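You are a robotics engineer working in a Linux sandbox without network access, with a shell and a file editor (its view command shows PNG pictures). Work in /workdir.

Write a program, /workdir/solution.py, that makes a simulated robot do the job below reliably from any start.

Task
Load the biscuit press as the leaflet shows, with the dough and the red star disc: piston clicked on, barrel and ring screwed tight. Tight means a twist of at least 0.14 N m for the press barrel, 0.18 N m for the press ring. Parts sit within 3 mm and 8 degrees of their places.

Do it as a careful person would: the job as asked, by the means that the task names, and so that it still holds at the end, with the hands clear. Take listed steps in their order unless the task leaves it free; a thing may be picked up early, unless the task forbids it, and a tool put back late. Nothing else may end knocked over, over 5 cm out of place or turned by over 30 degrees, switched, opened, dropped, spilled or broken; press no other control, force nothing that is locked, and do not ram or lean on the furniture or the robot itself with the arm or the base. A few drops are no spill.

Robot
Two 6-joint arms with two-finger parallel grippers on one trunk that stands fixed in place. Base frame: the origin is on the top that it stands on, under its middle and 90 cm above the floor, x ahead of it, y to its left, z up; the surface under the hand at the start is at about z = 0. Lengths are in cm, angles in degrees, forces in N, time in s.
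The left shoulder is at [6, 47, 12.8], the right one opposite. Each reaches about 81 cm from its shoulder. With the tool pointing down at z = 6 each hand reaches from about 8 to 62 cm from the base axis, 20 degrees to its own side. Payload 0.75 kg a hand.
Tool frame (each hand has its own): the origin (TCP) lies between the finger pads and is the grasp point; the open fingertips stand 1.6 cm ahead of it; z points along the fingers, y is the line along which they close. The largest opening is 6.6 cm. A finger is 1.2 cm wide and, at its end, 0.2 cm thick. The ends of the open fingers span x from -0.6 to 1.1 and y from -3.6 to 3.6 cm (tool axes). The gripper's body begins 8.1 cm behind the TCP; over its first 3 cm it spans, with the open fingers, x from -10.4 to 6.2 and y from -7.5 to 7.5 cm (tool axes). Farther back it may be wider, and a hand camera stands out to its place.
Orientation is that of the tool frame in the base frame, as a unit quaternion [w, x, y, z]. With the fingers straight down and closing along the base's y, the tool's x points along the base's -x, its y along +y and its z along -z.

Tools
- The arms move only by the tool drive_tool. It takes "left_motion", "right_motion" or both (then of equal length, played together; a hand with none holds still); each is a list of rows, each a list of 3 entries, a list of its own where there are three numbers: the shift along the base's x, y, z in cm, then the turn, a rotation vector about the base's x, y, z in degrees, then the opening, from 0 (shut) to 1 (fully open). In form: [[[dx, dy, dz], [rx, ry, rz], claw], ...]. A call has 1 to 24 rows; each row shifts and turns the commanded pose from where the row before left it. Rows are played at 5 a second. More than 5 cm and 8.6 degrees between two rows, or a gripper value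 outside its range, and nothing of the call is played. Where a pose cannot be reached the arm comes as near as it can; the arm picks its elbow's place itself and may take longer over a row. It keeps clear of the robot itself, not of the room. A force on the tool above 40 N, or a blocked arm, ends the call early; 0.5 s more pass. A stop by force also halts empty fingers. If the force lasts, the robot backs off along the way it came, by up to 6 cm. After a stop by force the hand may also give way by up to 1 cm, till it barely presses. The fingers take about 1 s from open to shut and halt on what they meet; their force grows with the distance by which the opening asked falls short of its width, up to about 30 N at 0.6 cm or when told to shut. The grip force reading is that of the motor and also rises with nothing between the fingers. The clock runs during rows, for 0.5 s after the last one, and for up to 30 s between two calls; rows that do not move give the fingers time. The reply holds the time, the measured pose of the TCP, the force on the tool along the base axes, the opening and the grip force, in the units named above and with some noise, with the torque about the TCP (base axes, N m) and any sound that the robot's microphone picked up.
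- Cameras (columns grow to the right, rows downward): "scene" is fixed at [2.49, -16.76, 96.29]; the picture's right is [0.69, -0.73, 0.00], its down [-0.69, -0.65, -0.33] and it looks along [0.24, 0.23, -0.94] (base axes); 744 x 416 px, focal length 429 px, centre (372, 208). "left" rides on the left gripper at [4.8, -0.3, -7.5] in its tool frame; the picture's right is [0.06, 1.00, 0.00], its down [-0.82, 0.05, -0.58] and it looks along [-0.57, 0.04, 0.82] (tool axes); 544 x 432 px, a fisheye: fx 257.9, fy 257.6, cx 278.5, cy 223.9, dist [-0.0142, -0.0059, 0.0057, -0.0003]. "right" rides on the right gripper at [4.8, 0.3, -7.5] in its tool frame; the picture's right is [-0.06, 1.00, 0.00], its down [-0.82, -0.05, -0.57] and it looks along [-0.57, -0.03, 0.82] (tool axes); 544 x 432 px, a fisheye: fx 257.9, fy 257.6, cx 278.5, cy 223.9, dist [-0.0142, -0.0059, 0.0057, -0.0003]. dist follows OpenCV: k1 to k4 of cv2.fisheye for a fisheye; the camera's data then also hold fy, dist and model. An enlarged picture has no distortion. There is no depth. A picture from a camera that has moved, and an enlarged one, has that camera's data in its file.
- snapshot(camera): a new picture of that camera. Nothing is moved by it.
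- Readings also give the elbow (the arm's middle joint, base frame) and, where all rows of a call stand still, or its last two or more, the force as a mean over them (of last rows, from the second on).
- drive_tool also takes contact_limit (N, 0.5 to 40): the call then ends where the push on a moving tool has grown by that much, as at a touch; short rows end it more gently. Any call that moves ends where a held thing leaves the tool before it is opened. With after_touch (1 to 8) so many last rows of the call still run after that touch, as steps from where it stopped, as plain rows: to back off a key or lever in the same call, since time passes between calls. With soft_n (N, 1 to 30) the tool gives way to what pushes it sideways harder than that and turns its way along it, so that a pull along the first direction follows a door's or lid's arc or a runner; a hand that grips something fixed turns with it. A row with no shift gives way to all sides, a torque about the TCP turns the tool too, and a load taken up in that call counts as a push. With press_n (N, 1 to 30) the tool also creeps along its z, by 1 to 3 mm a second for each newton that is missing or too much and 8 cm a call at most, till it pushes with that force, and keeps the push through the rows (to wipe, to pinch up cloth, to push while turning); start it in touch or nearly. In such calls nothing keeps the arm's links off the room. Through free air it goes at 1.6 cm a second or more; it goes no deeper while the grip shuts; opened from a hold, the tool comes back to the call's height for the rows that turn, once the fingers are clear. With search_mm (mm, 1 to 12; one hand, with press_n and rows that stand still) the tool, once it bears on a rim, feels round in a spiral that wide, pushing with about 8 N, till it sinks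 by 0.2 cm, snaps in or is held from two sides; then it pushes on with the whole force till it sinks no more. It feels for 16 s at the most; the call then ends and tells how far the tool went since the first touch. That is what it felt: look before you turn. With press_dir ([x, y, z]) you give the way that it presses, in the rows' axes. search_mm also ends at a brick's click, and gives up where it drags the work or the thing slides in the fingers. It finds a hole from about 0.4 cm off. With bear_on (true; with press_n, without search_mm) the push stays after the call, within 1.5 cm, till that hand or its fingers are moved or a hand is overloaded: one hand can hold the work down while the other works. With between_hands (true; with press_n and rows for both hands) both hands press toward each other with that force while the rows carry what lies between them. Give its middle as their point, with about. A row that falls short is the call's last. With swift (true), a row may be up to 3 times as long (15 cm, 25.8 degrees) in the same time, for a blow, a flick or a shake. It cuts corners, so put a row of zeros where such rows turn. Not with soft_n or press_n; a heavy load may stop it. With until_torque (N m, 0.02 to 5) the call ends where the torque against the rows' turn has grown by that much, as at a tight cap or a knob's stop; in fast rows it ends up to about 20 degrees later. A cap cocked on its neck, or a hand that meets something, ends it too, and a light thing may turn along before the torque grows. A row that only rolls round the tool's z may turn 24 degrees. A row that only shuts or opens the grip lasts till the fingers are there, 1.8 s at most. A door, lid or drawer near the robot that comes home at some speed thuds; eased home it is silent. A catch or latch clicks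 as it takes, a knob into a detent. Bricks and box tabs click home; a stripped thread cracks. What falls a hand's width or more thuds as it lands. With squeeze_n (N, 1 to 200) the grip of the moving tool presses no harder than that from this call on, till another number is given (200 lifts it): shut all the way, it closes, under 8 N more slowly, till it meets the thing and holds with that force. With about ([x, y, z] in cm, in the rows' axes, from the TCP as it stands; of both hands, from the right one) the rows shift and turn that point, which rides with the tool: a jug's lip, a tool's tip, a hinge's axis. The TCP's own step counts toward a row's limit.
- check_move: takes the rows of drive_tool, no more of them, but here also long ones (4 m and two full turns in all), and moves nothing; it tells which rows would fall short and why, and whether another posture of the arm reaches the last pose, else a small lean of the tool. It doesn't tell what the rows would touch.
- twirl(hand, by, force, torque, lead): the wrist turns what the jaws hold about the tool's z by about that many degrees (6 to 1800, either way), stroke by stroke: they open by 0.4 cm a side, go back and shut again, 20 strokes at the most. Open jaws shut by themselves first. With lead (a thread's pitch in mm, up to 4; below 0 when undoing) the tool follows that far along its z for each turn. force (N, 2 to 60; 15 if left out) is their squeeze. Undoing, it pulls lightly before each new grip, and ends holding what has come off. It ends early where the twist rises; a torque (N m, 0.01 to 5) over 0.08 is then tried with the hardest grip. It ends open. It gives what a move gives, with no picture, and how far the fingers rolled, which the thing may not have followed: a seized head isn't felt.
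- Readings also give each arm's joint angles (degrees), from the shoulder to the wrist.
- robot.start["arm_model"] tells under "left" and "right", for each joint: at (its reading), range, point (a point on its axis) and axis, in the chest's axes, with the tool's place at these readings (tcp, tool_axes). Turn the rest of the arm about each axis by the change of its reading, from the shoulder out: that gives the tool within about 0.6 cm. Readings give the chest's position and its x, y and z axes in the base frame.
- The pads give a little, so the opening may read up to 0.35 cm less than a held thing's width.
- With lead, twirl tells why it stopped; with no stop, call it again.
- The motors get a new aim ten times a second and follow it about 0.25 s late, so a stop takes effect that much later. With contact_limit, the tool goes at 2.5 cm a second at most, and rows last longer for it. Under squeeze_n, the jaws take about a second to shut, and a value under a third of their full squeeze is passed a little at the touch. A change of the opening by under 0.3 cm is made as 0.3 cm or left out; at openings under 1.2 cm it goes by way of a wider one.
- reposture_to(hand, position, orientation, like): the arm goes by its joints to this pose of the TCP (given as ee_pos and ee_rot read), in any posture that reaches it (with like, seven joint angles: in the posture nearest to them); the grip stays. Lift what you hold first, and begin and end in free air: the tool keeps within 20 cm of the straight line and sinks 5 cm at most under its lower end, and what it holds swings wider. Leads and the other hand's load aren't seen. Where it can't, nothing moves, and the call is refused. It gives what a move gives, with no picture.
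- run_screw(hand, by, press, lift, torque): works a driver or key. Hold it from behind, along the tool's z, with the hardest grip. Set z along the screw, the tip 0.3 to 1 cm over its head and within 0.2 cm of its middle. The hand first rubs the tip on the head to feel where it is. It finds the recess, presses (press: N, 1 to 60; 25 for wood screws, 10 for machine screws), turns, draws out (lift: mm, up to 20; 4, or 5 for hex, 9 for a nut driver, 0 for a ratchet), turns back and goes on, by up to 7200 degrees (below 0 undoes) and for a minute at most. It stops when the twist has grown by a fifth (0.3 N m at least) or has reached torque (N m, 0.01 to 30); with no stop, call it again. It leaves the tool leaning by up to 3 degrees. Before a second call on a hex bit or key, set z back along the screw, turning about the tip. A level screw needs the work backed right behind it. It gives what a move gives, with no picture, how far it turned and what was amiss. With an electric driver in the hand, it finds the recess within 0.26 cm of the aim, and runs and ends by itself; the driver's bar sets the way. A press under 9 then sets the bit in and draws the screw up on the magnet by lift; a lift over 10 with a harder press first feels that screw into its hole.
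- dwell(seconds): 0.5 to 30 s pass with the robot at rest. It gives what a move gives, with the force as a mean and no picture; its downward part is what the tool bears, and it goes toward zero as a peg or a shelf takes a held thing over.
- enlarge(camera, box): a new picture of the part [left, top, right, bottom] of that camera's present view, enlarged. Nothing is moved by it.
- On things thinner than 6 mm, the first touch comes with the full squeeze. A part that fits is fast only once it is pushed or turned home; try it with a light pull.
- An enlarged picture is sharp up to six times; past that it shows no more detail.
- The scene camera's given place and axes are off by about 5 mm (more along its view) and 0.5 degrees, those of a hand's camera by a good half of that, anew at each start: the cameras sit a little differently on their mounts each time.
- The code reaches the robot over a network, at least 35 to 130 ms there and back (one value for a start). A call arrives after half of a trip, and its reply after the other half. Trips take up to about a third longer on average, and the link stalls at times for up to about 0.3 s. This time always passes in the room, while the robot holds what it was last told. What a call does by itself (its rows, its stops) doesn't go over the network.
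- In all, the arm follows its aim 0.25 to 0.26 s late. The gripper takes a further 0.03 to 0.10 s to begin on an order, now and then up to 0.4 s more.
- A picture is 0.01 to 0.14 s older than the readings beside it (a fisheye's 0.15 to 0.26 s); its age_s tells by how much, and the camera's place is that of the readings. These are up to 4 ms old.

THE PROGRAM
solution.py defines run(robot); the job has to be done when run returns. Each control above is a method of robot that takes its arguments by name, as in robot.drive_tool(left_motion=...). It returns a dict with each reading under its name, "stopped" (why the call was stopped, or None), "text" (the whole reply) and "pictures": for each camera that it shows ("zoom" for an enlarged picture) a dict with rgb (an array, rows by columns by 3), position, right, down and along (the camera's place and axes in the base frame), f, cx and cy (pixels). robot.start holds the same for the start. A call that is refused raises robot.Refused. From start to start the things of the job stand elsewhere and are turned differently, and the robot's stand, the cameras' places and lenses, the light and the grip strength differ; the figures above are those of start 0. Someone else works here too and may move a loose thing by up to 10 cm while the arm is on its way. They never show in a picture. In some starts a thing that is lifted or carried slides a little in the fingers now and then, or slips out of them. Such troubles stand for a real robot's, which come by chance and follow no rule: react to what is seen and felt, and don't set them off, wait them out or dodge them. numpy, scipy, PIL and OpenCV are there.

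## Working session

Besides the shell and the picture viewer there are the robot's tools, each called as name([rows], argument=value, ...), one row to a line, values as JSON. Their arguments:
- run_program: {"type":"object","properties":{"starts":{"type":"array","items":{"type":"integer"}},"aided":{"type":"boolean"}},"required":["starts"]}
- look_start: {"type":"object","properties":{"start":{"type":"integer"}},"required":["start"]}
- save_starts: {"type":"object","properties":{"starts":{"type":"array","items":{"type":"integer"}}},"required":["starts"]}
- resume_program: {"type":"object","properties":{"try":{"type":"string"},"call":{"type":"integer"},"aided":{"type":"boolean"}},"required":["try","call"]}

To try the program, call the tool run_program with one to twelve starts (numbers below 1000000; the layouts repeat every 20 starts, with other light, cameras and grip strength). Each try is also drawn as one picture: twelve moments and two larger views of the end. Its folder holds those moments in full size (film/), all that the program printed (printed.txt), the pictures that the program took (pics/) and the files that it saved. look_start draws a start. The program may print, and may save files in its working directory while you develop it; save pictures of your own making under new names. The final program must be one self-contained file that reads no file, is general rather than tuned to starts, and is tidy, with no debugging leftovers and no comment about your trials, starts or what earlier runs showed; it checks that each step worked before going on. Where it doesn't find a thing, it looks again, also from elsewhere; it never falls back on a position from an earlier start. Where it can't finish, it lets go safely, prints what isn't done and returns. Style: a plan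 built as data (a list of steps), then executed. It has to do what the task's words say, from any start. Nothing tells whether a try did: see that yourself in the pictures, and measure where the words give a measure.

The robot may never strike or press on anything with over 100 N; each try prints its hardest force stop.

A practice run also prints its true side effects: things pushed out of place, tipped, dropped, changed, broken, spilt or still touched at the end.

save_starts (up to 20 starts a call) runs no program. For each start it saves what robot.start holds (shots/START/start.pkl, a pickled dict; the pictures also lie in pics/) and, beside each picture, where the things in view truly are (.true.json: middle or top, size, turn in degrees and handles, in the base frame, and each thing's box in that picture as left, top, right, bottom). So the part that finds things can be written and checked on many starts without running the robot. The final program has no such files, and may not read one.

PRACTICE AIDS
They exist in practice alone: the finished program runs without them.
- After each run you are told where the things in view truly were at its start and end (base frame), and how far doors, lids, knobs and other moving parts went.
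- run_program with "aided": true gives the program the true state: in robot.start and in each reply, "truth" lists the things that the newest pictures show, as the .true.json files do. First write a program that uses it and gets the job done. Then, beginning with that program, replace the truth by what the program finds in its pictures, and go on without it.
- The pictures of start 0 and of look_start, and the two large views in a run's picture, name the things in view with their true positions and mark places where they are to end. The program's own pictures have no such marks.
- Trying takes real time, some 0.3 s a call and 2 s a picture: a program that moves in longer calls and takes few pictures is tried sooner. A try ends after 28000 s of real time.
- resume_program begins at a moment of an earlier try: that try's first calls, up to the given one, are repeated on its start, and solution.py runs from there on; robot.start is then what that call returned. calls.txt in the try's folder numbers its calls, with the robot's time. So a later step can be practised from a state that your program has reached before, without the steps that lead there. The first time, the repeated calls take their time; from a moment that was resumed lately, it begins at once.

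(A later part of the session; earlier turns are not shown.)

```bash
cd /workdir && cat src/e_job.py
```

```text
# ----------------------------------------------------------------- the job

# floor: about how high its foot is at first; grip: the fingertips' height on it; width: the opening when it is held;
# squeeze: the grip's force; fall: how far it sinks when let go; rest and seat: its foot's height on the press after
# that and at the end; slack: how much higher it may seem without being caught on a rim; twist: what counts as tight.
Part = namedtuple("Part", "floor grip width squeeze fall rest seat slack twist")
FULL_SQUEEZE = 200
PARTS = {
    "head": Part(0.0, 4.3, 5.3, FULL_SQUEEZE, 0.0, 0.0, 0.0, None, None),
    "barrel": Part(0.3, 10.2, 4.9, FULL_SQUEEZE, 0.0, 6.75, 6.0, 0.45, 0.14),
    "dough": Part(0.3, 6.6, 3.5, 4.5, 2.6, 9.3, 9.3, 0.7, None),
    "disc": Part(1.2, 0.55, 4.8, FULL_SQUEEZE, 0.25, 17.4, 17.4, 0.4, None),
    "ring": Part(0.3, 0.95, 5.65, FULL_SQUEEZE, 0.0, 17.7, 16.9, 0.45, 0.18),
    "piston": Part(0.3, 0.95, 4.05, FULL_SQUEEZE, 0.0, 7.7, 7.5, 0.55, None),
}
PITCH = 0.3
LOADED_HEIGHT = 18.7
LEANS, RAISING_LEANS = (0, 10, 18, 25, 31, 37, 43), (56, 63, 70)
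OVER_LOW_THINGS, OVER_TALL_THINGS = 5.0, 15.0
BARRED = 100.0  # the cost of what cannot be done
ATTEMPTS = 6
VIEWS = [np.array([x, y, 0.0]) for x, y in [(24, 19), (24, -19), (22, 0), (34, 16), (34, -16), (15, 20), (15, -20),
                                             (33, -1), (26, 32), (26, -32), (17, -1), (39, 28), (39, -28)]]

Grip = namedtuple("Grip", "cost arm place yaw lean")


def gripping(place, height, yaw, lean=0.0):
    """The tool's pose for holding a part, with the fingertips' lowest corner at that height on it.

    Fingers that come from the side reach a little past its middle.
    """
    slope = np.sin(np.radians(lean))
    pad = np.array([0.9 * slope, 0.0, Fingers.TIP - max(0.0, lean - 45) / 70])
    rotation = hand_rotation(yaw, lean)
    tool = Pose(place.p + (height + (Fingers.NEAR - pad[0]) * slope) * UP - rotation @ pad, rotation)
    return tool.turned(swing(UP, place.axis), place.p)


def fingertips(tool):
    return tool.outward(np.array([[Fingers.NEAR, side * Arm.WIDEST / 2, Fingers.TIP] for side in (1, -1)]))


def carrying(grasp, foot, rotation):
    """The tool's pose, about so turned, that stands the held part upright with its foot at a point."""
    tool = Pose(np.zeros(3), rotation)
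    part = tool * grasp
    return tool.turned(swing(part.axis, UP), part.p).shifted(foot - part.p)


def peering(tool, name, lean):
    """A pose near this one from which the camera sees past the held part to where it goes.

    What is under a long part in a leaning hand is out of the picture, so the hand then stands aside.
    """
    if name in ("barrel", "dough") and lean > 15:
        return tool * Pose([1.0, 6.0 * np.sign(tool.R[0, 1]), -4.5])
    return tool * Pose([-2.5, 0.0, -3.5])


class Cell:
    """The robot, what it knows of the things on the table, and the steps of the job."""

    def __init__(self, robot):
        self.robot, self.readings, self.estimates = robot, robot.start, Estimates()
        self.arms = [Arm(self, "left"), Arm(self, "right")]
        self.known = {}    # how the loose things whose places are known are turned; the head stands for the press
        self.lost = {}     # where to look first for the others
        self.spots = {}    # where each thing stood when it was first seen
        self.fitted = {}   # the heights of the parts on the press
        self.snags = []    # where the fingertips were when they met something
        self.tried = []    # the part, the arm and the lean of each try at putting a part on
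        self.free_twist = {}
        self.snapped = False

    def order(self, control, **arguments):
        try:
            self.readings = getattr(self.robot, control)(**arguments)
        except self.robot.Refused as reason:
            raise Trouble(str(reason))
        self.snapped |= "snap" in self.readings["text"]
        return self.readings["stopped"]

    # what stands where

    def shape(self, name):
        shape = SHAPES[name]
        for part, z in self.fitted.items() if name == "head" else ():
            shape = shape.under(SHAPES[part], z, centred=part != "dough")
        return shape

    def held_shape(self, arm):
        shape = self.shape(arm.held)
        soft = PARTS[arm.held].squeeze < FULL_SQUEEZE
        return Squashed(shape, (arm.opening() + 0.07) / (2 * shape.radius)) if soft else shape

    def place(self, name):
        return Pose(self.estimates[name], self.known[name])

    def remember(self, name, pose, spread):
        flat = tilt_of(pose) < 6
        self.known[name] = np.eye(3) if flat else turn(swing(UP, pose.axis))
        middle = self.shape(name).middle
        foot = pose.at(middle) - middle * self.known[name][:, 2]
        if name == "head" and flat:
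            self.estimates.reset(name, foot * [1, 1, 0], [spread, spread, 0.02])
        else:
            self.estimates.reset(name, foot, [spread] * 3)

    def lose(self, name):
        self.lost[name] = self.estimates[name]
        del self.known[name]
        return Trouble(f"the {name} is not where it was")

    def on_press(self, z):
        return self.place("head").at(z)

    def things(self, but=()):
        return [(self.shape(name), self.place(name)) for name in self.known if name not in but]

    def gaps(self, arm, tools, but=()):
        """How near the hand and what it holds come to each thing, at these poses."""
        body = HAND if arm.held is None else np.vstack([HAND, arm.grasp.outward(self.shape(arm.held).corners)])
        points = np.vstack([tool.outward(body) for tool in tools])
        things = self.things(but) + [(MAST, Pose(np.zeros(3)))]
        return np.array([shape.distance(place.inward(points)) for shape, place in things])

    # looking

    def blockers(self, arm, tool, but=()):
        held = [(self.held_shape(arm), tool * arm.grasp)] if arm.held and arm.held not in but else []
        return [(Fingers(arm.opening()), tool)] + held + self.things(but)

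    def measure(self, arm, name, shape, guess, reach, tilt):
        """Fits a shape to an enlarged picture of the place where it is thought to be.

        Where that is not clear, it may be nearer or farther, and a loose part may lie askew.
        """
        camera, tool = arm.photograph(guess.outward(shape.corners), reach + 0.5)
        spread = [reach, reach, max(0.3, reach / 2), tilt, tilt, tilt]
        middle = guess.at(shape.middle)
        guesses = [guess.shifted(share * reach * unit(middle - camera.pose.p)) for share in (0, 0.7, -0.7)]
        guesses += [guess.turned(guess.R @ vector, middle) for vector in circle(16, 0, 6) if name != "head"]
        return find_shape(camera, shape, guesses, reach, spread, self.blockers(arm, tool(), but=[name])), camera, tool

    def learn(self, arm, name, fit, camera, tool):
        """Takes from a fit both the thing's place and what is off in the arm."""
        middle, seen = self.shape(name).middle, camera.pose.inverse() * fit.pose

        def misfit():
            pose = tool() * arm.true_mount() * seen
            return np.r_[pose.at(middle) - self.estimates[name] - middle * UP, swing(UP, pose.axis)[:2]]

        noise = fit.covariance[:5, :5] + np.diag([0.015, 0.015, 0.03, 0.15, 0.15]) ** 2
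        for _ in range(2):
            if self.estimates.update(misfit, noise, gate=5):
                self.known[name] = np.eye(3)
                return
            self.estimates.loosen(name, [1.0, 1.0, 0.0 if name == "head" else 0.7])
        self.remember(name, fit.pose, 0.5)

    def sight(self, arm, name, reach):
        """Looks closely at a thing whose place is about known."""
        place = self.place(name)
        fit, camera, tool = self.measure(arm, name, self.shape(name), place, reach, free_turn(place))
        if fit.match < GOOD_MATCH:
            raise self.lose(name)
        self.learn(arm, name, fit, camera, tool)

    def sight_top(self, arm):
        """The pose of the press as its top shows it; the top is what the next part has to meet."""
        press = self.shape("head")
        fit = self.measure(arm, "head", press.top(5.7), self.place("head"), 0.5, 0.5)[0]
        if fit.match < GOOD_MATCH:
            raise self.lose("head")
        return Pose(fit.pose.at(press.height) - press.height * UP)

    def sight_on_press(self, arm, name, z):
        """Fits the topmost part of the press. Gives the fit and its foot's height."""
        shape, own = SHAPES[name].top(3.2), name if name == "dough" else "head"
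        fit = self.measure(arm, own, shape, Pose(self.on_press(z)), 0.7, 4)[0]
        return fit, fit.pose.at(shape.height)[2] - shape.height - self.on_press(0)[2]

    def check_grip(self, arm):
        """Makes sure that the part is held, and tells whether it was seen how it sits in the fingers."""
        if not self.holds(arm):
            raise Trouble(f"the {arm.held} is not held as it should be")
        shape, hand = self.held_shape(arm), arm.pose()
        camera, tool = arm.photograph((hand * arm.grasp).outward(shape.corners), 1.5)
        guesses = [tool() * arm.grasp.turned([0, a, 0], Fingers.TIP * UP) for a in (0, 10, -10, 20, -20, 32, -32)]
        blockers = self.blockers(arm, tool(), but=[arm.held])
        fit = find_shape(camera, shape, guesses, 1.0, [0.7, 0.7, 0.5, 4, 4, 1], blockers)
        if fit.match > GOOD_MATCH:
            arm.grasp = tool().inverse() * fit.pose
        return fit.match > GOOD_MATCH

    def holds(self, arm):
        return arm.held is not None and abs(arm.opening() - PARTS[arm.held].width) < 0.5

    def missing(self):
        return [name for name in PARTS if name not in self.known and name not in self.fitted]

    def find_all(self, but=None):
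        """Looks from one place after another till every loose thing is found. One of them may stay missing."""
        views = [self.lost[name] * [1, 1, 0] for name in self.missing() if name in self.lost]
        views += sorted(VIEWS, key=lambda view: length(view - views[0])) if views else VIEWS
        for view in views:
            if self.missing():
                self.survey(view)
        for name in self.missing():
            if name != but:
                raise Trouble(f"the {name} is not to be seen")

    def survey(self, view):
        """Seeks the missing things round a point; what seems to be there is checked from another side."""
        arm = min(self.arms, key=lambda arm: length(view - arm.shoulder))
        poses = [Pose(view, hand_rotation(arm.facing(view), lean)) * Pose([-1.8, 0, -27]) for lean in LEANS]
        pairs = [[pose * Pose([0, aside, 0]) for aside in (3, -3)] for pose in poses if arm.stretch(pose) < 56]
        pair = next((pair for pair in pairs if self.gaps(arm, pair).min() > 2 and arm.reaches(*pair)), None)
        if pair is None:
            return
        self.travel(arm, pair[0])
        camera, tool = arm.photograph()
        survey = Survey(camera, self.blockers(arm, tool()))
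        guesses = [(name, camera.pose.inverse() * guess, z)
                   for name in self.missing() for guess, z in self.candidates(survey, name)]
        if guesses:
            arm.move(pair[1])
        for name, seen, z in guesses:
            if name in self.missing():
                self.confirm(arm, name, tool() * arm.true_mount() * seen, z)

    def candidates(self, survey, name):
        """Where a thing seems to be in a wide picture. A tall one that was lost may have fallen over."""
        shape, floor = self.shape(name), PARTS[name].floor
        paints = PAINTS[name][:1] if name == "head" and self.fitted else PAINTS[name]
        found = survey.candidates(shape, paints, [Pose(point + floor * UP) for point in survey.in_view])
        if name in self.lost and name in SIDE_PAINTS:
            lying = [Pose(point + (shape.radius + 0.5) * UP - shape.height / 2 * axis, turn(swing(UP, axis)))
                     for point in survey.in_view for axis in circle(1, 0, 48)]
            found += survey.candidates(shape, SIDE_PAINTS[name], lying)
        return found

    def confirm(self, arm, name, guess, z):
        shape = self.shape(name)
        fit, camera, tool = self.measure(arm, name, shape, guess, 0.8, free_turn(guess))
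        moved = length(fit.pose.at(shape.middle) - guess.at(shape.middle))
        if fit.match - 0.15 * moved > 0.53 and fit.seen > 0.7 and abs(fit.pose.p[2] - z) < 2.5:
            self.known[name] = np.eye(3)
            self.estimates.reset(name, np.r_[fit.pose.p[:2], z], [3.0, 3.0, 0.02 + z / 2])
            self.learn(arm, name, fit, camera, tool)
            self.spots.setdefault(name, self.estimates[name])

    # getting about

    def travel(self, arm, goal):
        """Goes to a pose by a way that clears the things, once the other arm has made room."""
        for other in self.arms:
            if other is not arm and not other.bent_up():
                self.park(other)
        self.go(arm, goal)

    def go(self, arm, goal):
        """Takes the lowest way that clears the things, and the press wherever it may be; swerves round the mast."""
        start, ways = arm.pose(), []
        least = min(start.p[2], goal.p[2])
        if length((goal.p - start.p)[:2]) > 6 or length(swing(start.axis, goal.axis)) > 45:
            unseen = 0.0 if "head" in self.known else self.shape("head").height + 2
            hang, over = (length(arm.grasp.p), OVER_LOW_THINGS) if arm.held else (Fingers.TIP, OVER_TALL_THINGS)
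            least = max(least, hang + max(over, unseen))
        enough = np.minimum(2.5, self.gaps(arm, [goal]) - 0.3)
        for swerve, height in product((0, 4, 8), least + 1.5 * np.arange(14)):
            way = [arm.lifted(pose.shifted(outward * unit(pose.p * [1, 1, 0])), height)
                   for pose, outward in ((start, 0), (start, swerve), (goal, swerve), (goal, 0))]
            poses = [pose for leg in zip(way, way[1:]) for pose in arm.path(*leg)]
            shortfall = np.maximum(enough - self.gaps(arm, poses), 0).sum()
            shortfall += max(0.0, max(map(arm.stretch, poses)) - arm.REACH - 0.5)
            ways.append((shortfall + (height + 2 * swerve) / 100, way))
            if shortfall == 0:
                break
        arm.move(*min(ways, key=lambda way: way[0])[1], goal)

    def park(self, arm):
        spot = np.array([24.0, np.sign(arm.shoulder[1]) * 37.0, 26.0])
        goal = Pose(spot, hand_rotation(arm.facing(spot)))
        if arm.bent_up():
            back = self.from_the_side(arm, 9)
            arm.move(back.raised(arm.pose().p[2] - back.p[2]), back.raised(14), speed=1.5)
            arm.bend_wrist(goal, 90)
        elif length(arm.pose().p - spot) > 4:
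            self.go(arm, goal)

    def upright_arm(self):
        """The arm that best reaches over the press with its hand upright."""
        top = Pose(self.on_press(self.shape("head").height))
        tools = {arm: gripping(top, 2, arm.facing(top.p)) for arm in self.arms if not arm.bent_up()}
        arm = min(tools, key=lambda arm: arm.stretch(tools[arm]))
< truncated lines 298-360 >
...abs(roll) / 20, arm, place, heading(place.axis) + roll, lean)
                      for place in places for roll in (0, -20, 20)]
        return self.best_grip(name, grips)

    def stance(self, arm, name, grasp, foot):
        """The cost and the yaw of the best way to stand a part, so held, on a spot."""
        options = []
        for aside in range(-135, 136, 15):
            yaw = arm.facing(foot) + aside
            tools = [carrying(grasp, foot + z * UP, hand_rotation(yaw)) for z in (0, 7)]
            cost = abs(aside) / 100 + self.hindrance(arm, tools, [name]) + BARRED * (not arm.reaches(*tools))
            options.append((cost, yaw))
        return min(options)

    def awkwardness(self, foot):
        """How far the loaded press would be out of easy reach there, or too near the mast for a turning hand."""
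        stretch = min(arm.stretch(gripping(Pose(foot), LOADED_HEIGHT + 2, 0)) for arm in self.arms)
        return max(0.0, stretch - 56.5) + max(0.0, 15.3 - length(foot[:2]))

    # handling

    def take(self, name, grip):
        arm = grip.arm

        def way():
            return self.approach(name, self.place(name), grip.yaw, grip.lean)

        self.travel(arm, way()[0])
        self.sight(arm, name, 1.5)
        arm.move(way()[1], speed=1.5)
        arm.descend(way()[2], within=0.15)
        self.sight(arm, name, 0.7)
        if arm.descend(way()[3], stride=0.4) > 0.45:
            self.snags += list(fingertips(arm.pose()))
            raise Trouble(f"the fingers met something at the {name}")
        arm.ease_off()
        arm.set_opening(0, PARTS[name].squeeze)
        place = self.place(name) * Pose(np.zeros(3), turn(grip.yaw * UP))
        arm.held, arm.grasp = name, arm.pose().inverse() * place
        self.lose(name)
        for _ in range(9):
            arm.rise(1.5)
            self.check_grip(arm)
            if not lies(place) or (arm.pose() * arm.grasp).p[2] > OVER_LOW_THINGS:
                break

    def set_down(self, arm, foot):
        """Stands the held part on a spot."""
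        name = arm.held
        rotation = hand_rotation(self.stance(arm, name, arm.grasp, foot)[1])
        if lies(arm.pose() * arm.grasp):
            self.travel(arm, Pose(foot + (length(arm.grasp.p) + OVER_LOW_THINGS) * UP, rotation))
        self.travel(arm, carrying(arm.grasp, foot + 2 * UP, rotation))
        self.check_grip(arm)
        arm.descend(carrying(arm.grasp, foot - 0.3 * UP, rotation), arm.grasp.p, 0.2, stride=0.4)
        self.remember(name, Pose(foot), 0.7)
        self.let_go(arm, self.shape(name).height - PARTS[name].grip + 1.0)
        self.sight(arm, name, 1.0)

    def stand_up(self, name):
        grip = self.plan_raising(name)
        self.remember(name, grip.place, 0.5)
        self.take(name, grip)
        self.set_down(grip.arm, self.spots[name])

    def let_go(self, arm, clear):
        """Opens the hand and lifts it by that much."""
        arm.ease_off()
        arm.set_opening(arm.WIDEST)
        arm.held = None
        arm.rise(clear)

    def insert(self, arm, lean):
        """Lowers the held part into its place on the press; where it meets a rim, lifts it and tries again."""
        mouth = self.shape("head").height
        rotation = hand_rotation(arm.facing(self.on_press(0)), lean)

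        def outlook():
            return peering(carrying(arm.grasp, self.on_press(mouth), rotation), arm.held, lean)

        self.travel(arm, outlook().raised(1))
        self.sight(arm, "head", 1.5)
        for miss in [np.zeros(3)] * 3 + list(circle(0.12, 0, 4)):
            arm.descend(outlook().raised(-1), within=0.3)
            self.check_grip(arm)
            entered = self.enter(arm, self.sight_top(arm).shifted(miss), rotation)
            self.estimates.loosen("head", [0.2, 0.2, 0])
            if entered or not self.withdraw(arm):
                return
            arm.move(outlook(), speed=1)
            self.sight(arm, "head", 0.8)
        raise Trouble(f"the {arm.held} does not go into its place")

    def enter(self, arm, press, rotation):
        """Tells whether the held part went all the way down. A soft grip hides a touch, so it is watched too."""
        part, mouth = PARTS[arm.held], self.shape("head").height

        def lower(z, within, stride):
            return arm.descend(carrying(arm.grasp, press.at(z), rotation), arm.grasp.p, within, stride) < part.slack

        lower(mouth + 0.35, 0.06, 3.0)
        if part.squeeze < FULL_SQUEEZE:
            if not (lower(mouth - 0.9, 0.2, 0.35) and self.check_grip(arm)):
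                return False
            foot = press.inward((arm.pose() * arm.grasp).p)
            if length(foot[:2]) > 0.6 or foot[2] > mouth - 0.4:
                return False
        return lower(part.rest + part.fall, 0.3, 0.35)

    def withdraw(self, arm):
        """Lifts the held part off the press. If the press comes along, the part is on; it is then lowered again."""
        arm.ease_off()
        low, press, place = arm.pose(), self.shape("head"), self.place("head")
        lift = max(1.0, press.height + 1 - (low * arm.grasp).p[2])
        arm.rise(lift)
        self.check_grip(arm)
        stays, rises = (self.measure(arm, "head", press, place.raised(z), 0.4, 2)[0] for z in (0, lift))
        if rises.match < stays.match or rises.pose.p[2] < place.p[2] + lift / 2:
            return True
        arm.descend(low, within=0.3, stride=0.4)
        return False

    def sits(self, arm, name):
        """Tells whether a part is in its place on the press, and gives its pose if it shows there at all."""
        part = PARTS[name]
        fit, z = self.sight_on_press(arm, name, part.rest)
        there = fit.match > GOOD_MATCH and z > part.seat - 0.3
        if there and z < part.rest + part.slack and tilt_of(fit.pose) < 5:
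            self.fitted[name] = part.rest
        return name in self.fitted, fit.pose if there else None

    def come_over(self, name, aside):
        """Brings a hand close over the top of the press. Gives the arm, its yaw and the press's pose."""
        self.find_all()
        top = self.shape("head").height
        arm, yaw = self.hover(top, aside)
        self.sight(arm, "head", 1.2)
        arm.descend(gripping(Pose(self.on_press(top)), 0.7, yaw), within=0.15)
        fit, z = self.sight_on_press(arm, name, self.fitted[name])
        if fit.match > GOOD_MATCH:
            self.fitted[name] = float(np.clip(z, PARTS[name].seat, PARTS[name].rest))
        return arm, yaw, self.sight_top(arm)

    def grip_to_turn(self, name):
        arm, yaw, press = self.come_over(name, 158)
        if arm.descend(gripping(press, self.fitted[name] + PARTS[name].grip, yaw), within=0.08, stride=0.4) > 0.45:
            raise Trouble(f"the fingers met something at the {name}")
        arm.set_opening(0)
        self.estimates.loosen("head", [0.5, 0.5, 0])
        if abs(arm.opening() - PARTS[name].width) > 0.3:
            raise Trouble(f"the {name} is not held as it should be")
        return arm, press.p

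    def from_the_side(self, arm, back):
        """The pose of a level hand that is so far from holding the barrel."""
        foot = self.on_press(0)
        return gripping(Pose(foot), 10.5, arm.facing(foot), 86) * Pose([0, 0, -back])

    def steady(self, arm):
        """Takes hold of the barrel from the side."""
        for each in self.arms:
            self.park(each)
        arm.bend_wrist(self.from_the_side(arm, 9).raised(14), -60)
        arm.move(self.from_the_side(arm, 9))
        for reach, way in ((2.0, (7, 5.5, 4.5)), (0.8, (3.5, 2.5, 1.5, 0.7, 0, 0))):
            self.sight(arm, "head", reach)
            for back in way:
                arm.step(self.from_the_side(arm, back))
        arm.set_opening(0)
        self.estimates.loosen("head", [0.3, 0.3, 0])
        if abs(arm.opening() - PARTS["barrel"].width) > 0.3:
            raise Trouble("the barrel is not held as it should be")

    def leave_press(self, arm):
        arm.ease_off()
        self.remember("head", Pose(arm.pose().at(1.0)), 0.4)
        self.let_go(arm, self.on_press(self.shape("head").height)[2] + 0.7 - arm.pose().at(Fingers.TIP)[2])

    # the steps

    def calibrate(self, _):
        for arm in sorted(self.arms, key=lambda arm: abs(arm.pose().p[1])):
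            self.park(arm)
            for shift, least_match in zip(circle(5, 0, 4), (0.9, 0.87, 0.84, 0.78)):
                if arm.calibrate_mount(least_match):
                    break
                arm.move(arm.pose().shifted(shift))
            else:
                raise Trouble(f"the {arm.side} fingers do not show clearly")

    def stand(self, name):
        """Sees that the head stands where a hand can work over it; if not, sets it a little way off."""
        self.find_all()
        first = self.spots[name]
        spots = first + np.vstack([circle(radius, 0, 16) for radius in (0, 1.4, 2.8)])
        spot = min(spots, key=lambda spot: self.awkwardness(spot) + length(spot - first) / 10)
        if self.awkwardness(self.on_press(0)) > self.awkwardness(spot) + 0.7:
            grip = self.plan_transfer(name, spot)
            self.take(name, grip)
            self.set_down(grip.arm, spot)

    def put_on(self, name):
        part, height = PARTS[name], SHAPES[name].height
        self.find_all(but=name)
        if name not in self.known:
            arm, _ = self.hover(max(part.rest + height, self.shape("head").height))
            self.sight(arm, "head", 1.2)
            sits, pose = self.sits(arm, name)
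            if sits:
                return
            if pose is None:
                raise Trouble(f"the {name} is not to be seen")
            self.remember(name, pose, 0.3)
        if lies(self.place(name)):
            self.stand_up(name)
        grip = self.plan_transfer(name, self.on_press(self.shape("head").height))
        self.take(name, grip)
        self.tried.append((name, grip.arm, grip.lean))
        self.insert(grip.arm, grip.lean)
        self.lost[name] = self.on_press(0)
        self.let_go(grip.arm, height - part.grip + 1.0)
        if not self.sits(grip.arm, name)[0]:
            raise Trouble(f"the {name} does not sit right")

    def click(self, name):
        arm, yaw, press = self.come_over(name, 0)
        arm.set_opening(2.4)
        goal = gripping(press, self.shape("head").height, yaw) * Pose([-0.3, 0, 0])
        arm.descend(goal.raised(0.2), within=0.08)
        for _ in range(20):
            if self.snapped or arm.bearing() > 31:
                break
            arm.bear(goal.p, 40)
        self.estimates.loosen("head", [0.5, 0.5, 0])
        arm.ease_off()
        arm.rise(1.0)
        arm.set_opening(arm.WIDEST)
        if not self.snapped:
            raise Trouble(f"the {name} did not click")
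        self.fitted[name] = PARTS[name].seat

    def screw(self, name):
        """Runs a part down its thread. The hand bears on it, so that the table's friction holds the press."""
        part, twists = PARTS[name], []
        for _ in range(7):
            arm, spot = self.grip_to_turn(name)
            seated, left = False, self.fitted[name] - part.seat
            while arm.roll() < 128 and not seated:
                stopped = arm.bear(spot, 6 if left > 0.12 else 10, 40, until_torque=0.1)
                twists.append(arm.twist())
                left -= PITCH * 40 / 360
                seated = stopped or twists[-1] > np.median(twists) + 0.12 or left < -0.15
            self.fitted[name] = part.seat + max(left, 0.0)
            self.leave_press(arm)
            if seated and self.sight_on_press(arm, name, self.fitted[name])[1] < part.seat + 0.2:
                self.fitted[name], self.free_twist[name] = part.seat, float(np.clip(np.median(twists), 0.03, 0.12))
                return
        raise Trouble(f"the {name} does not run down its thread")

    def tighten(self, name, most=22.0, angle=4.0):
        """Turns on in small steps till the twist is well over what counts as tight.

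        It bears down with that force at most, and less where the pads begin to slide down the part.
        """
        part = PARTS[name]
        arm, spot = self.grip_to_turn(name)
        lowest = arm.pose().p[2] - min(2.5, part.grip - 0.4)
        force, best = min(most, 15.0), 0.0
        for _ in range(50):
            height = arm.pose().p[2]
            arm.bear(spot, force, angle if arm.bearing() > force - 7 else 0)
            force = min(most, force + (1.0 if arm.pose().p[2] > height - 0.12 else -1.5))
            if arm.twist() - self.free_twist[name] > part.twist:
                best = max(best, arm.steady_twist() - self.free_twist[name])
            if best > 1.8 * part.twist or arm.pose().p[2] < lowest:
                break
        self.leave_press(arm)
        if best < part.twist + 0.06:
            raise Trouble(f"the {name} is not tight")

    def hold_and_tighten(self, name):
        self.find_all()
        self.steady(next(arm for arm in self.arms if arm is not self.upright_arm()))
        self.tighten(name, most=7.0, angle=1.0)

    def clear_away(self, _):
        for arm in sorted(self.arms, key=Arm.bent_up):
            arm.set_opening(arm.WIDEST)
            self.park(arm)

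    def recover(self):
        """After trouble: sets down what is held, and gets the hands open and clear."""
        for arm in sorted(self.arms, key=Arm.bent_up):
            if self.holds(arm):
                self.set_down(arm, self.spots[arm.held])
            elif arm.bent_up():
                self.clear_away("hands")
            elif arm.claw < 1 or arm.bearing() > arm.TOUCH:
                if arm.held:
                    self.lost[arm.held] = arm.pose().p
                self.let_go(arm, 3)


PLAN = [
    (Cell.calibrate, "cameras"),
    (Cell.stand, "head"),
    (Cell.put_on, "piston"),
    (Cell.click, "piston"),
    (Cell.stand, "head"),
    (Cell.put_on, "barrel"),
    (Cell.screw, "barrel"),
    (Cell.tighten, "barrel"),
    (Cell.put_on, "dough"),
    (Cell.put_on, "disc"),
    (Cell.put_on, "ring"),
    (Cell.screw, "ring"),
    (Cell.hold_and_tighten, "ring"),
    (Cell.clear_away, "hands"),
]


def title(step, name):
    return f"{step.__name__.replace('_', ' ')} the {name}"


def carry_out(cell, step, name):
    """Tries a step till it has worked, and tells whether it has."""
    for attempt in range(ATTEMPTS):
        try:
            if attempt:
                cell.recover()
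            step(cell, name)
            return True
        except Trouble as trouble:
            print(f"{title(step, name)}: {trouble}")
    return False


def run(robot):
    cell = Cell(robot)
    for number, (step, name) in enumerate(PLAN):
        if not carry_out(cell, step, name):
            with suppress(Trouble):
                cell.recover()
                cell.clear_away("hands")
            print("Not done:", ", ".join(title(*rest) for rest in PLAN[number:]))
            return
    print("The press is loaded.")
```

```bash
cd /workdir && sed -n 295,365p src/e_job.py
```

```text
        top = Pose(self.on_press(self.shape("head").height))
        tools = {arm: gripping(top, 2, arm.facing(top.p)) for arm in self.arms if not arm.bent_up()}
        arm = min(tools, key=lambda arm: arm.stretch(tools[arm]))
        if not arm.reaches(tools[arm]):
            raise Trouble("the press is out of reach")
        return arm

    def hover(self, top, aside=0):
        """Brings the nearer hand upright over the press, above a height. Gives the arm and its yaw."""
        arm = self.upright_arm()
        yaw = arm.facing(self.on_press(0)) + aside
        self.travel(arm, gripping(Pose(self.on_press(top)), 2, yaw))
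        return arm, yaw

    # choosing

    def approach(self, name, place, yaw, lean):
        """The way in to a grip: high above, near, just above, and the grip itself."""
        tool = gripping(place, PARTS[name].grip, yaw, lean)
        depth = place.outward(self.shape(name).corners)[:, 2].max() - fingertips(tool)[:, 2].min()
        near = tool.raised(depth + 2.5)
        back = max(3.0, (OVER_TALL_THINGS - near.at(Fingers.TIP)[2]) / -near.axis[2])
        return near.shifted(-back * near.axis), near, tool.raised(depth + 1.0), tool

    def hindrance(self, arm, tools, but=()):
        """What speaks against these poses: a stretched arm, things close by, a hand far beyond the parts."""
        x, _, z = np.vstack([tool.outward(HAND) for tool in tools]).T
        beyond = (x - 0.3 * z).max() - max(spot[0] for spot in self.spots.values())
        strain = max(map(arm.stretch, tools)) - 55.5
        gap = self.gaps(arm, tools, but).min()
        return max(0.0, strain) + max(0.0, beyond - 7) + 3 * max(0.0, 2.2 - gap) + BARRED * (gap < 0.2)

    def best_grip(self, name, grips):
        """Chooses among grips, each with the cost that it has later on."""
        options = []
        for cost, arm, place, yaw, lean in grips:
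            tools = self.approach(name, place, yaw, lean)
            cost += self.hindrance(arm, tools, [name, "head"] if place.p[2] > 5 else [name]) + arm.stretch(tools[3]) / 4
            cost += sum(3 * max(0.0, 2.5 - length(tip - snag)) for tip in fingertips(tools[3]) for snag in self.snags)
            options.append((Grip(cost, arm, place, yaw, lean), tools))
        for grip, tools in sorted(options, key=lambda option: option[0].cost):
            if grip.cost < BARRED and grip.arm.reaches(tools[0], tools[3]):
                return grip
        raise Trouble(f"no way to take the {name} and bring it to its place")

    def plan_transfer(self, name, foot):
        """Chooses the grip for bringing a standing part's foot to a point."""
        place, grips = self.place(name), []
        for arm, lean in product(self.arms, LEANS):
            tool = gripping(Pose(foot), PARTS[name].grip, arm.facing(foot), lean)
            tools = tool.raised(1.5), peering(tool, name, lean)
            cost = lean / 10 + max(0.0, max(map(arm.stretch, tools)) - 55.5) + self.tried.count((name, arm, lean))
            if arm.reaches(*tools):
                grips += [Grip(cost + abs(aside) / 100, arm, place, arm.facing(place.p) + aside, lean)
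                          for aside in range(-150, 151, 15)]
        return self.best_grip(name, grips)

    def plan_raising(self, name):
        """Chooses the grip for standing up a part that lies. The dough may stand on either end."""
        places, grips = [self.place(name)], []
        if name == "dough":
            places.append(Pose(places[0].at(SHAPES[name].height), turn(swing(UP, -places[0].axis))))
        for arm, lean in product(self.arms, RAISING_LEANS):
            grasp = gripping(Pose(np.zeros(3)), PARTS[name].grip, 0, lean).inverse()
            cost = self.stance(arm, name, grasp, self.spots[name])[0]
            grips += [Grip(cost + abs(roll) / 20, arm, place, heading(place.axis) + roll, lean)
                      for place in places for roll in (0, -20, 20)]
        return self.best_grip(name, grips)

    def stance(self, arm, name, grasp, foot):
        """The cost and the yaw of the best way to stand a part, so held, on a spot."""
```

```bash
cd /workdir && cat src/c_arm.py
```

```text
# ----------------------------------------------------------- the estimates

class Estimates:
    """A Kalman filter for what is off in each arm and its camera, and for where the parts stand."""

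    def __init__(self):
        self.values, self.covariance, self.slots = np.zeros(0), np.zeros((0, 0)), {}

    def __getitem__(self, name):
        return self.values[self.slots[name]]

    def reset(self, name, values, spread):
        if name not in self.slots:
            self.slots[name] = len(self.values) + np.arange(len(values))
            self.values = np.r_[self.values, values]
            self.covariance = np.pad(self.covariance, (0, len(values)))
        slot = self.slots[name]
        self.values[slot] = values
        self.covariance[slot, :] = self.covariance[:, slot] = 0
        self.loosen(name, spread)

    def loosen(self, name, spread):
        slot = self.slots[name]
        self.covariance[slot, slot] += np.square(spread)

    def update(self, misfit, noise, gate=np.inf):
        """Makes misfit() small. Beyond the gate nothing changes; tells if the measurement was taken."""
        before = self.values.copy()
        for attempt in range(3):
            now = misfit()
            rates = np.zeros((len(now), len(before)))
            for k in range(len(before)):
                self.values[k] += 1e-4
                rates[:, k] = (misfit() - now) * 1e4
                self.values[k] -= 1e-4
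            expected = rates @ self.covariance @ rates.T + noise
            if attempt == 0 and now @ np.linalg.solve(expected, now) > gate ** 2:
                return False
            gain = np.linalg.solve(expected, rates @ self.covariance).T
            self.values = before - gain @ (now - rates @ (self.values - before))
        self.covariance = self.covariance - gain @ expected @ gain.T
        return True


# ------------------------------------------------------------------ an arm

class Arm:
    """One arm with its gripper and camera. Poses are true ones, as far as the estimates tell."""

    JOINTS = [0, 1, 3, 4, 5, 6]
    WIDEST = 6.6
    REACH = 59.0  # from the shoulder to the wrist
    TOUCH = 8.0   # a bearing that the joints' friction alone does not give

    def __init__(self, cell, side):
        self.cell, self.side, self.estimates = cell, side, cell.estimates
        model = cell.robot.start["arm_model"][side]
        chest = np.array(cell.robot.start["chest position"])
        self.zero = np.array(model["at"])[self.JOINTS]
        self.ranges = np.array(model["range"])[self.JOINTS]
        self.points = np.array(model["point"])[self.JOINTS] + chest
        self.axes = unit(np.array(model["axis"])[self.JOINTS])
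        self.home = self.read_pose()
        self.shoulder, self.wrist = self.points[1], self.home.inward(self.points[4])
        self.sense = np.sign(self.axes[5] @ self.home.axis)
        self.lens = cell.robot.start["pictures"][side]
        self.mount = self.home.inverse() * Camera(self.lens).pose
        self.estimates.reset(side + " joints", np.zeros(6), [1.0, 0.7, 0.7, 2.0, 2.0, 2.5])
        self.estimates.reset(side + " base", np.zeros(3), [0.4, 0.4, 0.4])
        self.estimates.reset(side + " mount", np.zeros(6), [0.3, 0.3, 0.4, 0.25, 0.25, 0.25])
        self.looked_from = self.joints()
        self.sag = np.zeros(2)
        self.claw = 1.0
        self.held, self.grasp = None, None

    # readings

    def reading(self, name):
        return self.cell.readings[f"{self.side}_{name}"]

    def read_pose(self):
        w, x, y, z = self.reading("ee_rot")
        return Pose(self.reading("ee_pos"), Rotation.from_quat([x, y, z, w]).as_matrix())

    def joints(self):
        return np.array(self.reading("joint angles"))[self.JOINTS]

    def opening(self):
        return self.reading("grip_width")

    def bent_up(self):
        return self.joints()[4] < 0

    def roll(self):
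        """The last joint's angle; it grows clockwise as seen from behind the hand."""
        return self.sense * self.joints()[5]

    def bearing(self):
        """How hard the tool bears down. The shoulder's torque tells that with the least friction in it."""
        points, axes, tool = self.chain(self.joints())
        torque = np.cross(axes[1], points[4] - points[1]) @ self.reading("ft_force")
        return float(torque / (np.cross(axes[1], tool.p - points[1]) @ UP))

    def twist(self):
        """How hard the tool twists clockwise, with the last joint's friction in it."""
        return float(-self.read_pose().axis @ self.reading("torque"))

    def steady_twist(self):
        twists = [self.twist()]
        for _ in range(2):
            self.cell.order("dwell", seconds=0.5)
            twists.append(self.twist())
        return float(np.mean(twists))

    # kinematics

    def chain(self, joints):
        """The joints' points and axes, and the tool's pose, at these readings."""
        link, points, axes = Pose(np.zeros(3)), [], []
        for point, axis, angle in zip(self.points, self.axes, joints - self.zero):
            points.append(link.outward(point))
            axes.append(link.R @ axis)
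            link = link.turned(axes[-1] * angle, points[-1])
        return np.array(points), np.array(axes), link * self.home

    def stretch(self, pose):
        return length(pose.outward(self.wrist) - self.shoulder)

    def lifted(self, pose, height):
        """The pose brought up to that height, or as near to it as the arm reaches."""
        offset = pose.outward(self.wrist) - self.shoulder
        headroom = np.sqrt(max(0.0, self.REACH ** 2 - offset[:2] @ offset[:2])) - offset[2]
        return pose.raised(max(0.0, min(height - pose.p[2], headroom)))

    def facing(self, point):
        """The yaw at which the hand's camera faces the shoulder from this point."""
        return heading(point - self.shoulder)

    def posture(self, goal):
        """The joint angles for a pose, or None where it is out of easy reach."""
        if self.stretch(goal) > self.REACH:
            return None
        joints = self.zero.copy()
        for _ in range(20):
            points, axes, tool = self.chain(joints)
            error = np.r_[goal.p - tool.p, swing(tool.axis, goal.axis)]
            if length(error) < 0.2:
                joints[5] = wrap(joints[5] + self.sense * turn_vector(tool.R.T @ goal.R)[2])
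                room = np.minimum(joints - self.ranges[:, 0], self.ranges[:, 1] - joints)
                return joints if room.min() > 3 and joints[4] > 20 else None
            rates = np.c_[np.radians(np.cross(axes, tool.p - points)), axes - np.outer(axes @ tool.axis, tool.axis)]
            step = np.linalg.lstsq(rates[:5].T, error, rcond=None)[0]
            joints[:5] += step * min(1.0, 20 / np.abs(step).max())
        return None

    def reaches(self, *goals):
        return all(self.posture(goal) is not None for goal in goals)

    def corrected(self, read, chain):
        for point, axis, error in list(zip(chain[0], chain[1], self.estimates[self.side + " joints"]))[::-1]:
            read = read.turned(axis * error, point)
        return read.shifted(self.estimates[self.side + " base"])

    def pose(self):
        return self.corrected(self.read_pose(), self.chain(self.joints()))

    def true_mount(self):
        error = self.estimates[self.side + " mount"]
        return Pose(self.mount.p + error[:3], turn(error[3:]) @ self.mount.R)

    # looking

    def photograph(self, points=None, margin=0.0):
        """A picture, enlarged round the points if given, and a function for the tool's pose in it."""
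        if points is None:
            picture = self.cell.robot.snapshot(camera=self.side)["pictures"][self.side]
        else:
            lens = Camera(self.lens, self.pose() * self.true_mount())
            pixels = np.clip(lens.pixels(points), 0, lens.size)
            half = np.ptp(pixels, axis=0).max() / 2 + margin * lens.f[0] / length(points.mean(0) - lens.pose.p)
            half = np.clip(half, 46, 150)
            middle = np.clip((pixels.min(0) + pixels.max(0)) / 2, half, lens.size - half)
            box = [float(v) for v in np.r_[middle - half, middle + half]]
            picture = self.cell.robot.enlarge(camera=self.side, box=box)["pictures"]["zoom"]
        camera = Camera(picture)
        read, chain = camera.pose * self.mount.inverse(), self.chain(self.joints())
        travel = np.abs(self.joints() - self.looked_from)
        self.estimates.loosen(self.side + " joints", 0.01 + 0.003 * np.minimum(travel, 40))
        self.looked_from = self.joints()
        camera.pose = self.corrected(read, chain) * self.true_mount()
        return camera, lambda: self.corrected(read, chain)

    def calibrate_mount(self, least_match):
        """Finds how the camera sits on the hand from where the open fingers show; tells if that worked."""
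        fingers = Fingers(self.opening())
        camera, tool = self.photograph(self.pose().outward(fingers.corners), 0.2)
        guesses = [tool().shifted(depth * camera.pose.axis) for depth in (0, 0.5, -0.5, 1, -1)]
        fit = find_shape(camera, fingers, guesses, 0.8, [0.4, 0.4, 0.5, 0.25, 0.25, 0.25], enough=0.92)
        seen = camera.pose.inverse() * fit.pose
        tips = np.array([[0.3, y, Fingers.TIP] for y in (-3.3, 3.3)])
        return fit.match > least_match and self.estimates.update(
            lambda: ((self.true_mount() * seen).outward(tips) - tips).ravel(), 0.025 ** 2 * np.eye(6), gate=6)

    # moving

    def play(self, twists, **options):
        """Shifts and turns the tool, a row for each twist. Tells whether a torque limit stopped it."""
        askew = turn(swing(self.pose().axis, self.read_pose().axis))
        rows = [[twist[:3].tolist(), (askew @ twist[3:]).tolist(), self.claw] for twist in twists]
        for first in range(0, len(rows), 24):
            stopped = self.cell.order("drive_tool", **{self.side + "_motion": rows[first:first + 24]}, **options)
            if stopped and "until_torque" in options and "torque" in stopped:
                return True
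            if stopped:
                raise Trouble(stopped)
        return False

    def path(self, start, goal, speed=2.5):
        """Eased poses from start to goal, the way round that keeps the last joint in its range."""
        tip = swing(start.axis, goal.axis)
        spin = turn_vector((turn(tip) @ start.R).T @ goal.R)[2]
        final = self.roll() + spin + wrap(self.facing(goal.p) - self.facing(start.p))
        spin += wrap(final) - final
        shift = goal.p - start.p
        count = int(np.ceil(max(length(shift) / speed, (length(tip) + abs(spin)) / 5.2, 1e-6)))
        share = np.linspace(0, 1, count + 1)
        share = share * share * (3 - 2 * share)
        return [Pose(start.p + s * shift, turn(s * tip) @ start.R @ turn(s * spin * UP)) for s in share]

    def within(self, goal, distance):
        twist = self.pose().twist_to(goal)
        return length(twist[:3]) < distance and length(twist[3:]) < 4 * distance

    def move(self, *goals, speed=2.5):
        """Goes through poses in straight lines. Each has to be reached before the next is begun."""
        for goal in goals:
            for allowed in (0.4, 1.5, 1.5):
                if not self.within(goal, allowed):
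                    poses = self.path(self.pose(), goal, speed)
                    self.play([a.twist_to(b) for a, b in zip(poses, poses[1:])] + [np.zeros(6)])
            if not self.within(goal, 2.0):
                raise Trouble(f"the {self.side} arm does not get where it should")

    def bend_wrist(self, goal, bend):
        """Goes by the joints to a pose in free air, with the wrist bent down (above 0) or up."""
        x, y, z, w = Rotation.from_matrix(goal.R).as_quat()
        like = list(self.reading("joint angles"))
        like[4:] = 0.0, bend, 0.0
        self.cell.order("reposture_to", hand=self.side, position=goal.p.tolist(), orientation=[w, x, y, z], like=like)
        if not self.within(goal, 3.0):
            raise Trouble(f"the {self.side} arm does not get where it should")

    def step(self, goal, pace=2.0, **options):
        twist = self.pose().twist_to(goal)
        count = int(np.ceil(max(length(twist[:3]) / 0.4, length(twist[3:]) / pace, 1)))
        return self.play([twist / count] * count, **options)

    def descend(self, goal, point=UP, within=0.1, stride=3.0):
        """Comes straight down to a pose in steps, each of which mends what is off to the side.

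        The joints' friction then acts one way only. point: the place on the tool that has to be true.
        Ends at a touch. Tells how much higher than the goal the tool is.
        """
        tries = 5
        for _ in range(60):
            pose = self.pose()
            off = pose.outward(point) - goal.outward(point)
            true = length(off[:2]) < within and length(swing(pose.axis, goal.axis)) < 12 * within
            tries -= off[2] < 0.1
            if (off[2] < 0.1 and true) or tries < 0 or self.bearing() > self.TOUCH:
                break
            down = np.clip(off[2], 0, np.clip(off[2] / 2, 0.3, stride))
            self.step(goal.raised(max(off[2], -0.3) - down))
        return off[2]

    def rise(self, height):
        """Goes straight up in steps, each of which mends what is off to the side."""
        goal = self.pose().raised(height)
        for _ in range(30):
            rest = goal.p[2] - self.pose().p[2]
            if rest < 0.15:
                break
            self.step(goal.raised(-max(rest - 0.5, 0)))

    def bear(self, spot, force, angle=0.0, **options):
        """One step with the hand upright over a spot: nearer to bearing with a force, and round by an angle.

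        The hand hangs a little under its command. It is turned about the commanded axis, so that it does not wobble;
        what wobble is left tells how that axis lies.
        """
        pose = self.pose()
        lift = np.clip((self.bearing() - force) / 16, -0.4, 0.4) - PITCH * angle / 360
        twist = np.r_[0.3 * (spot - pose.p)[:2], lift, 0.6 * swing(pose.axis, -UP) + angle * unit(np.r_[self.sag, -1])]
        count = int(np.ceil(max(length(twist[3:]) / 8.2, 1)))
        stopped = self.play([twist / count] * count, **options)
        if angle > 30 and not stopped:
            wobble = self.pose().axis[:2] - 0.4 * pose.axis[:2]
            self.sag += 0.5 * np.linalg.solve(turn(-angle * UP)[:2, :2] - np.eye(2), wobble)
        return stopped

    def ease_off(self):
        """Takes the push off what the tool bears on."""
        pose = self.pose()
        for count in range(12):
            if self.bearing() < (2 if count else 5.5):
                break
            self.step(pose.raised(self.pose().p[2] - pose.p[2] + min(0.4, 0.1 + self.bearing() / 20)))

    def set_opening(self, opening, squeeze=200):
        self.claw = float(np.clip(opening / self.WIDEST, 0, 1))
        self.play([np.zeros(6)] * 3, squeeze_n=squeeze)
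```

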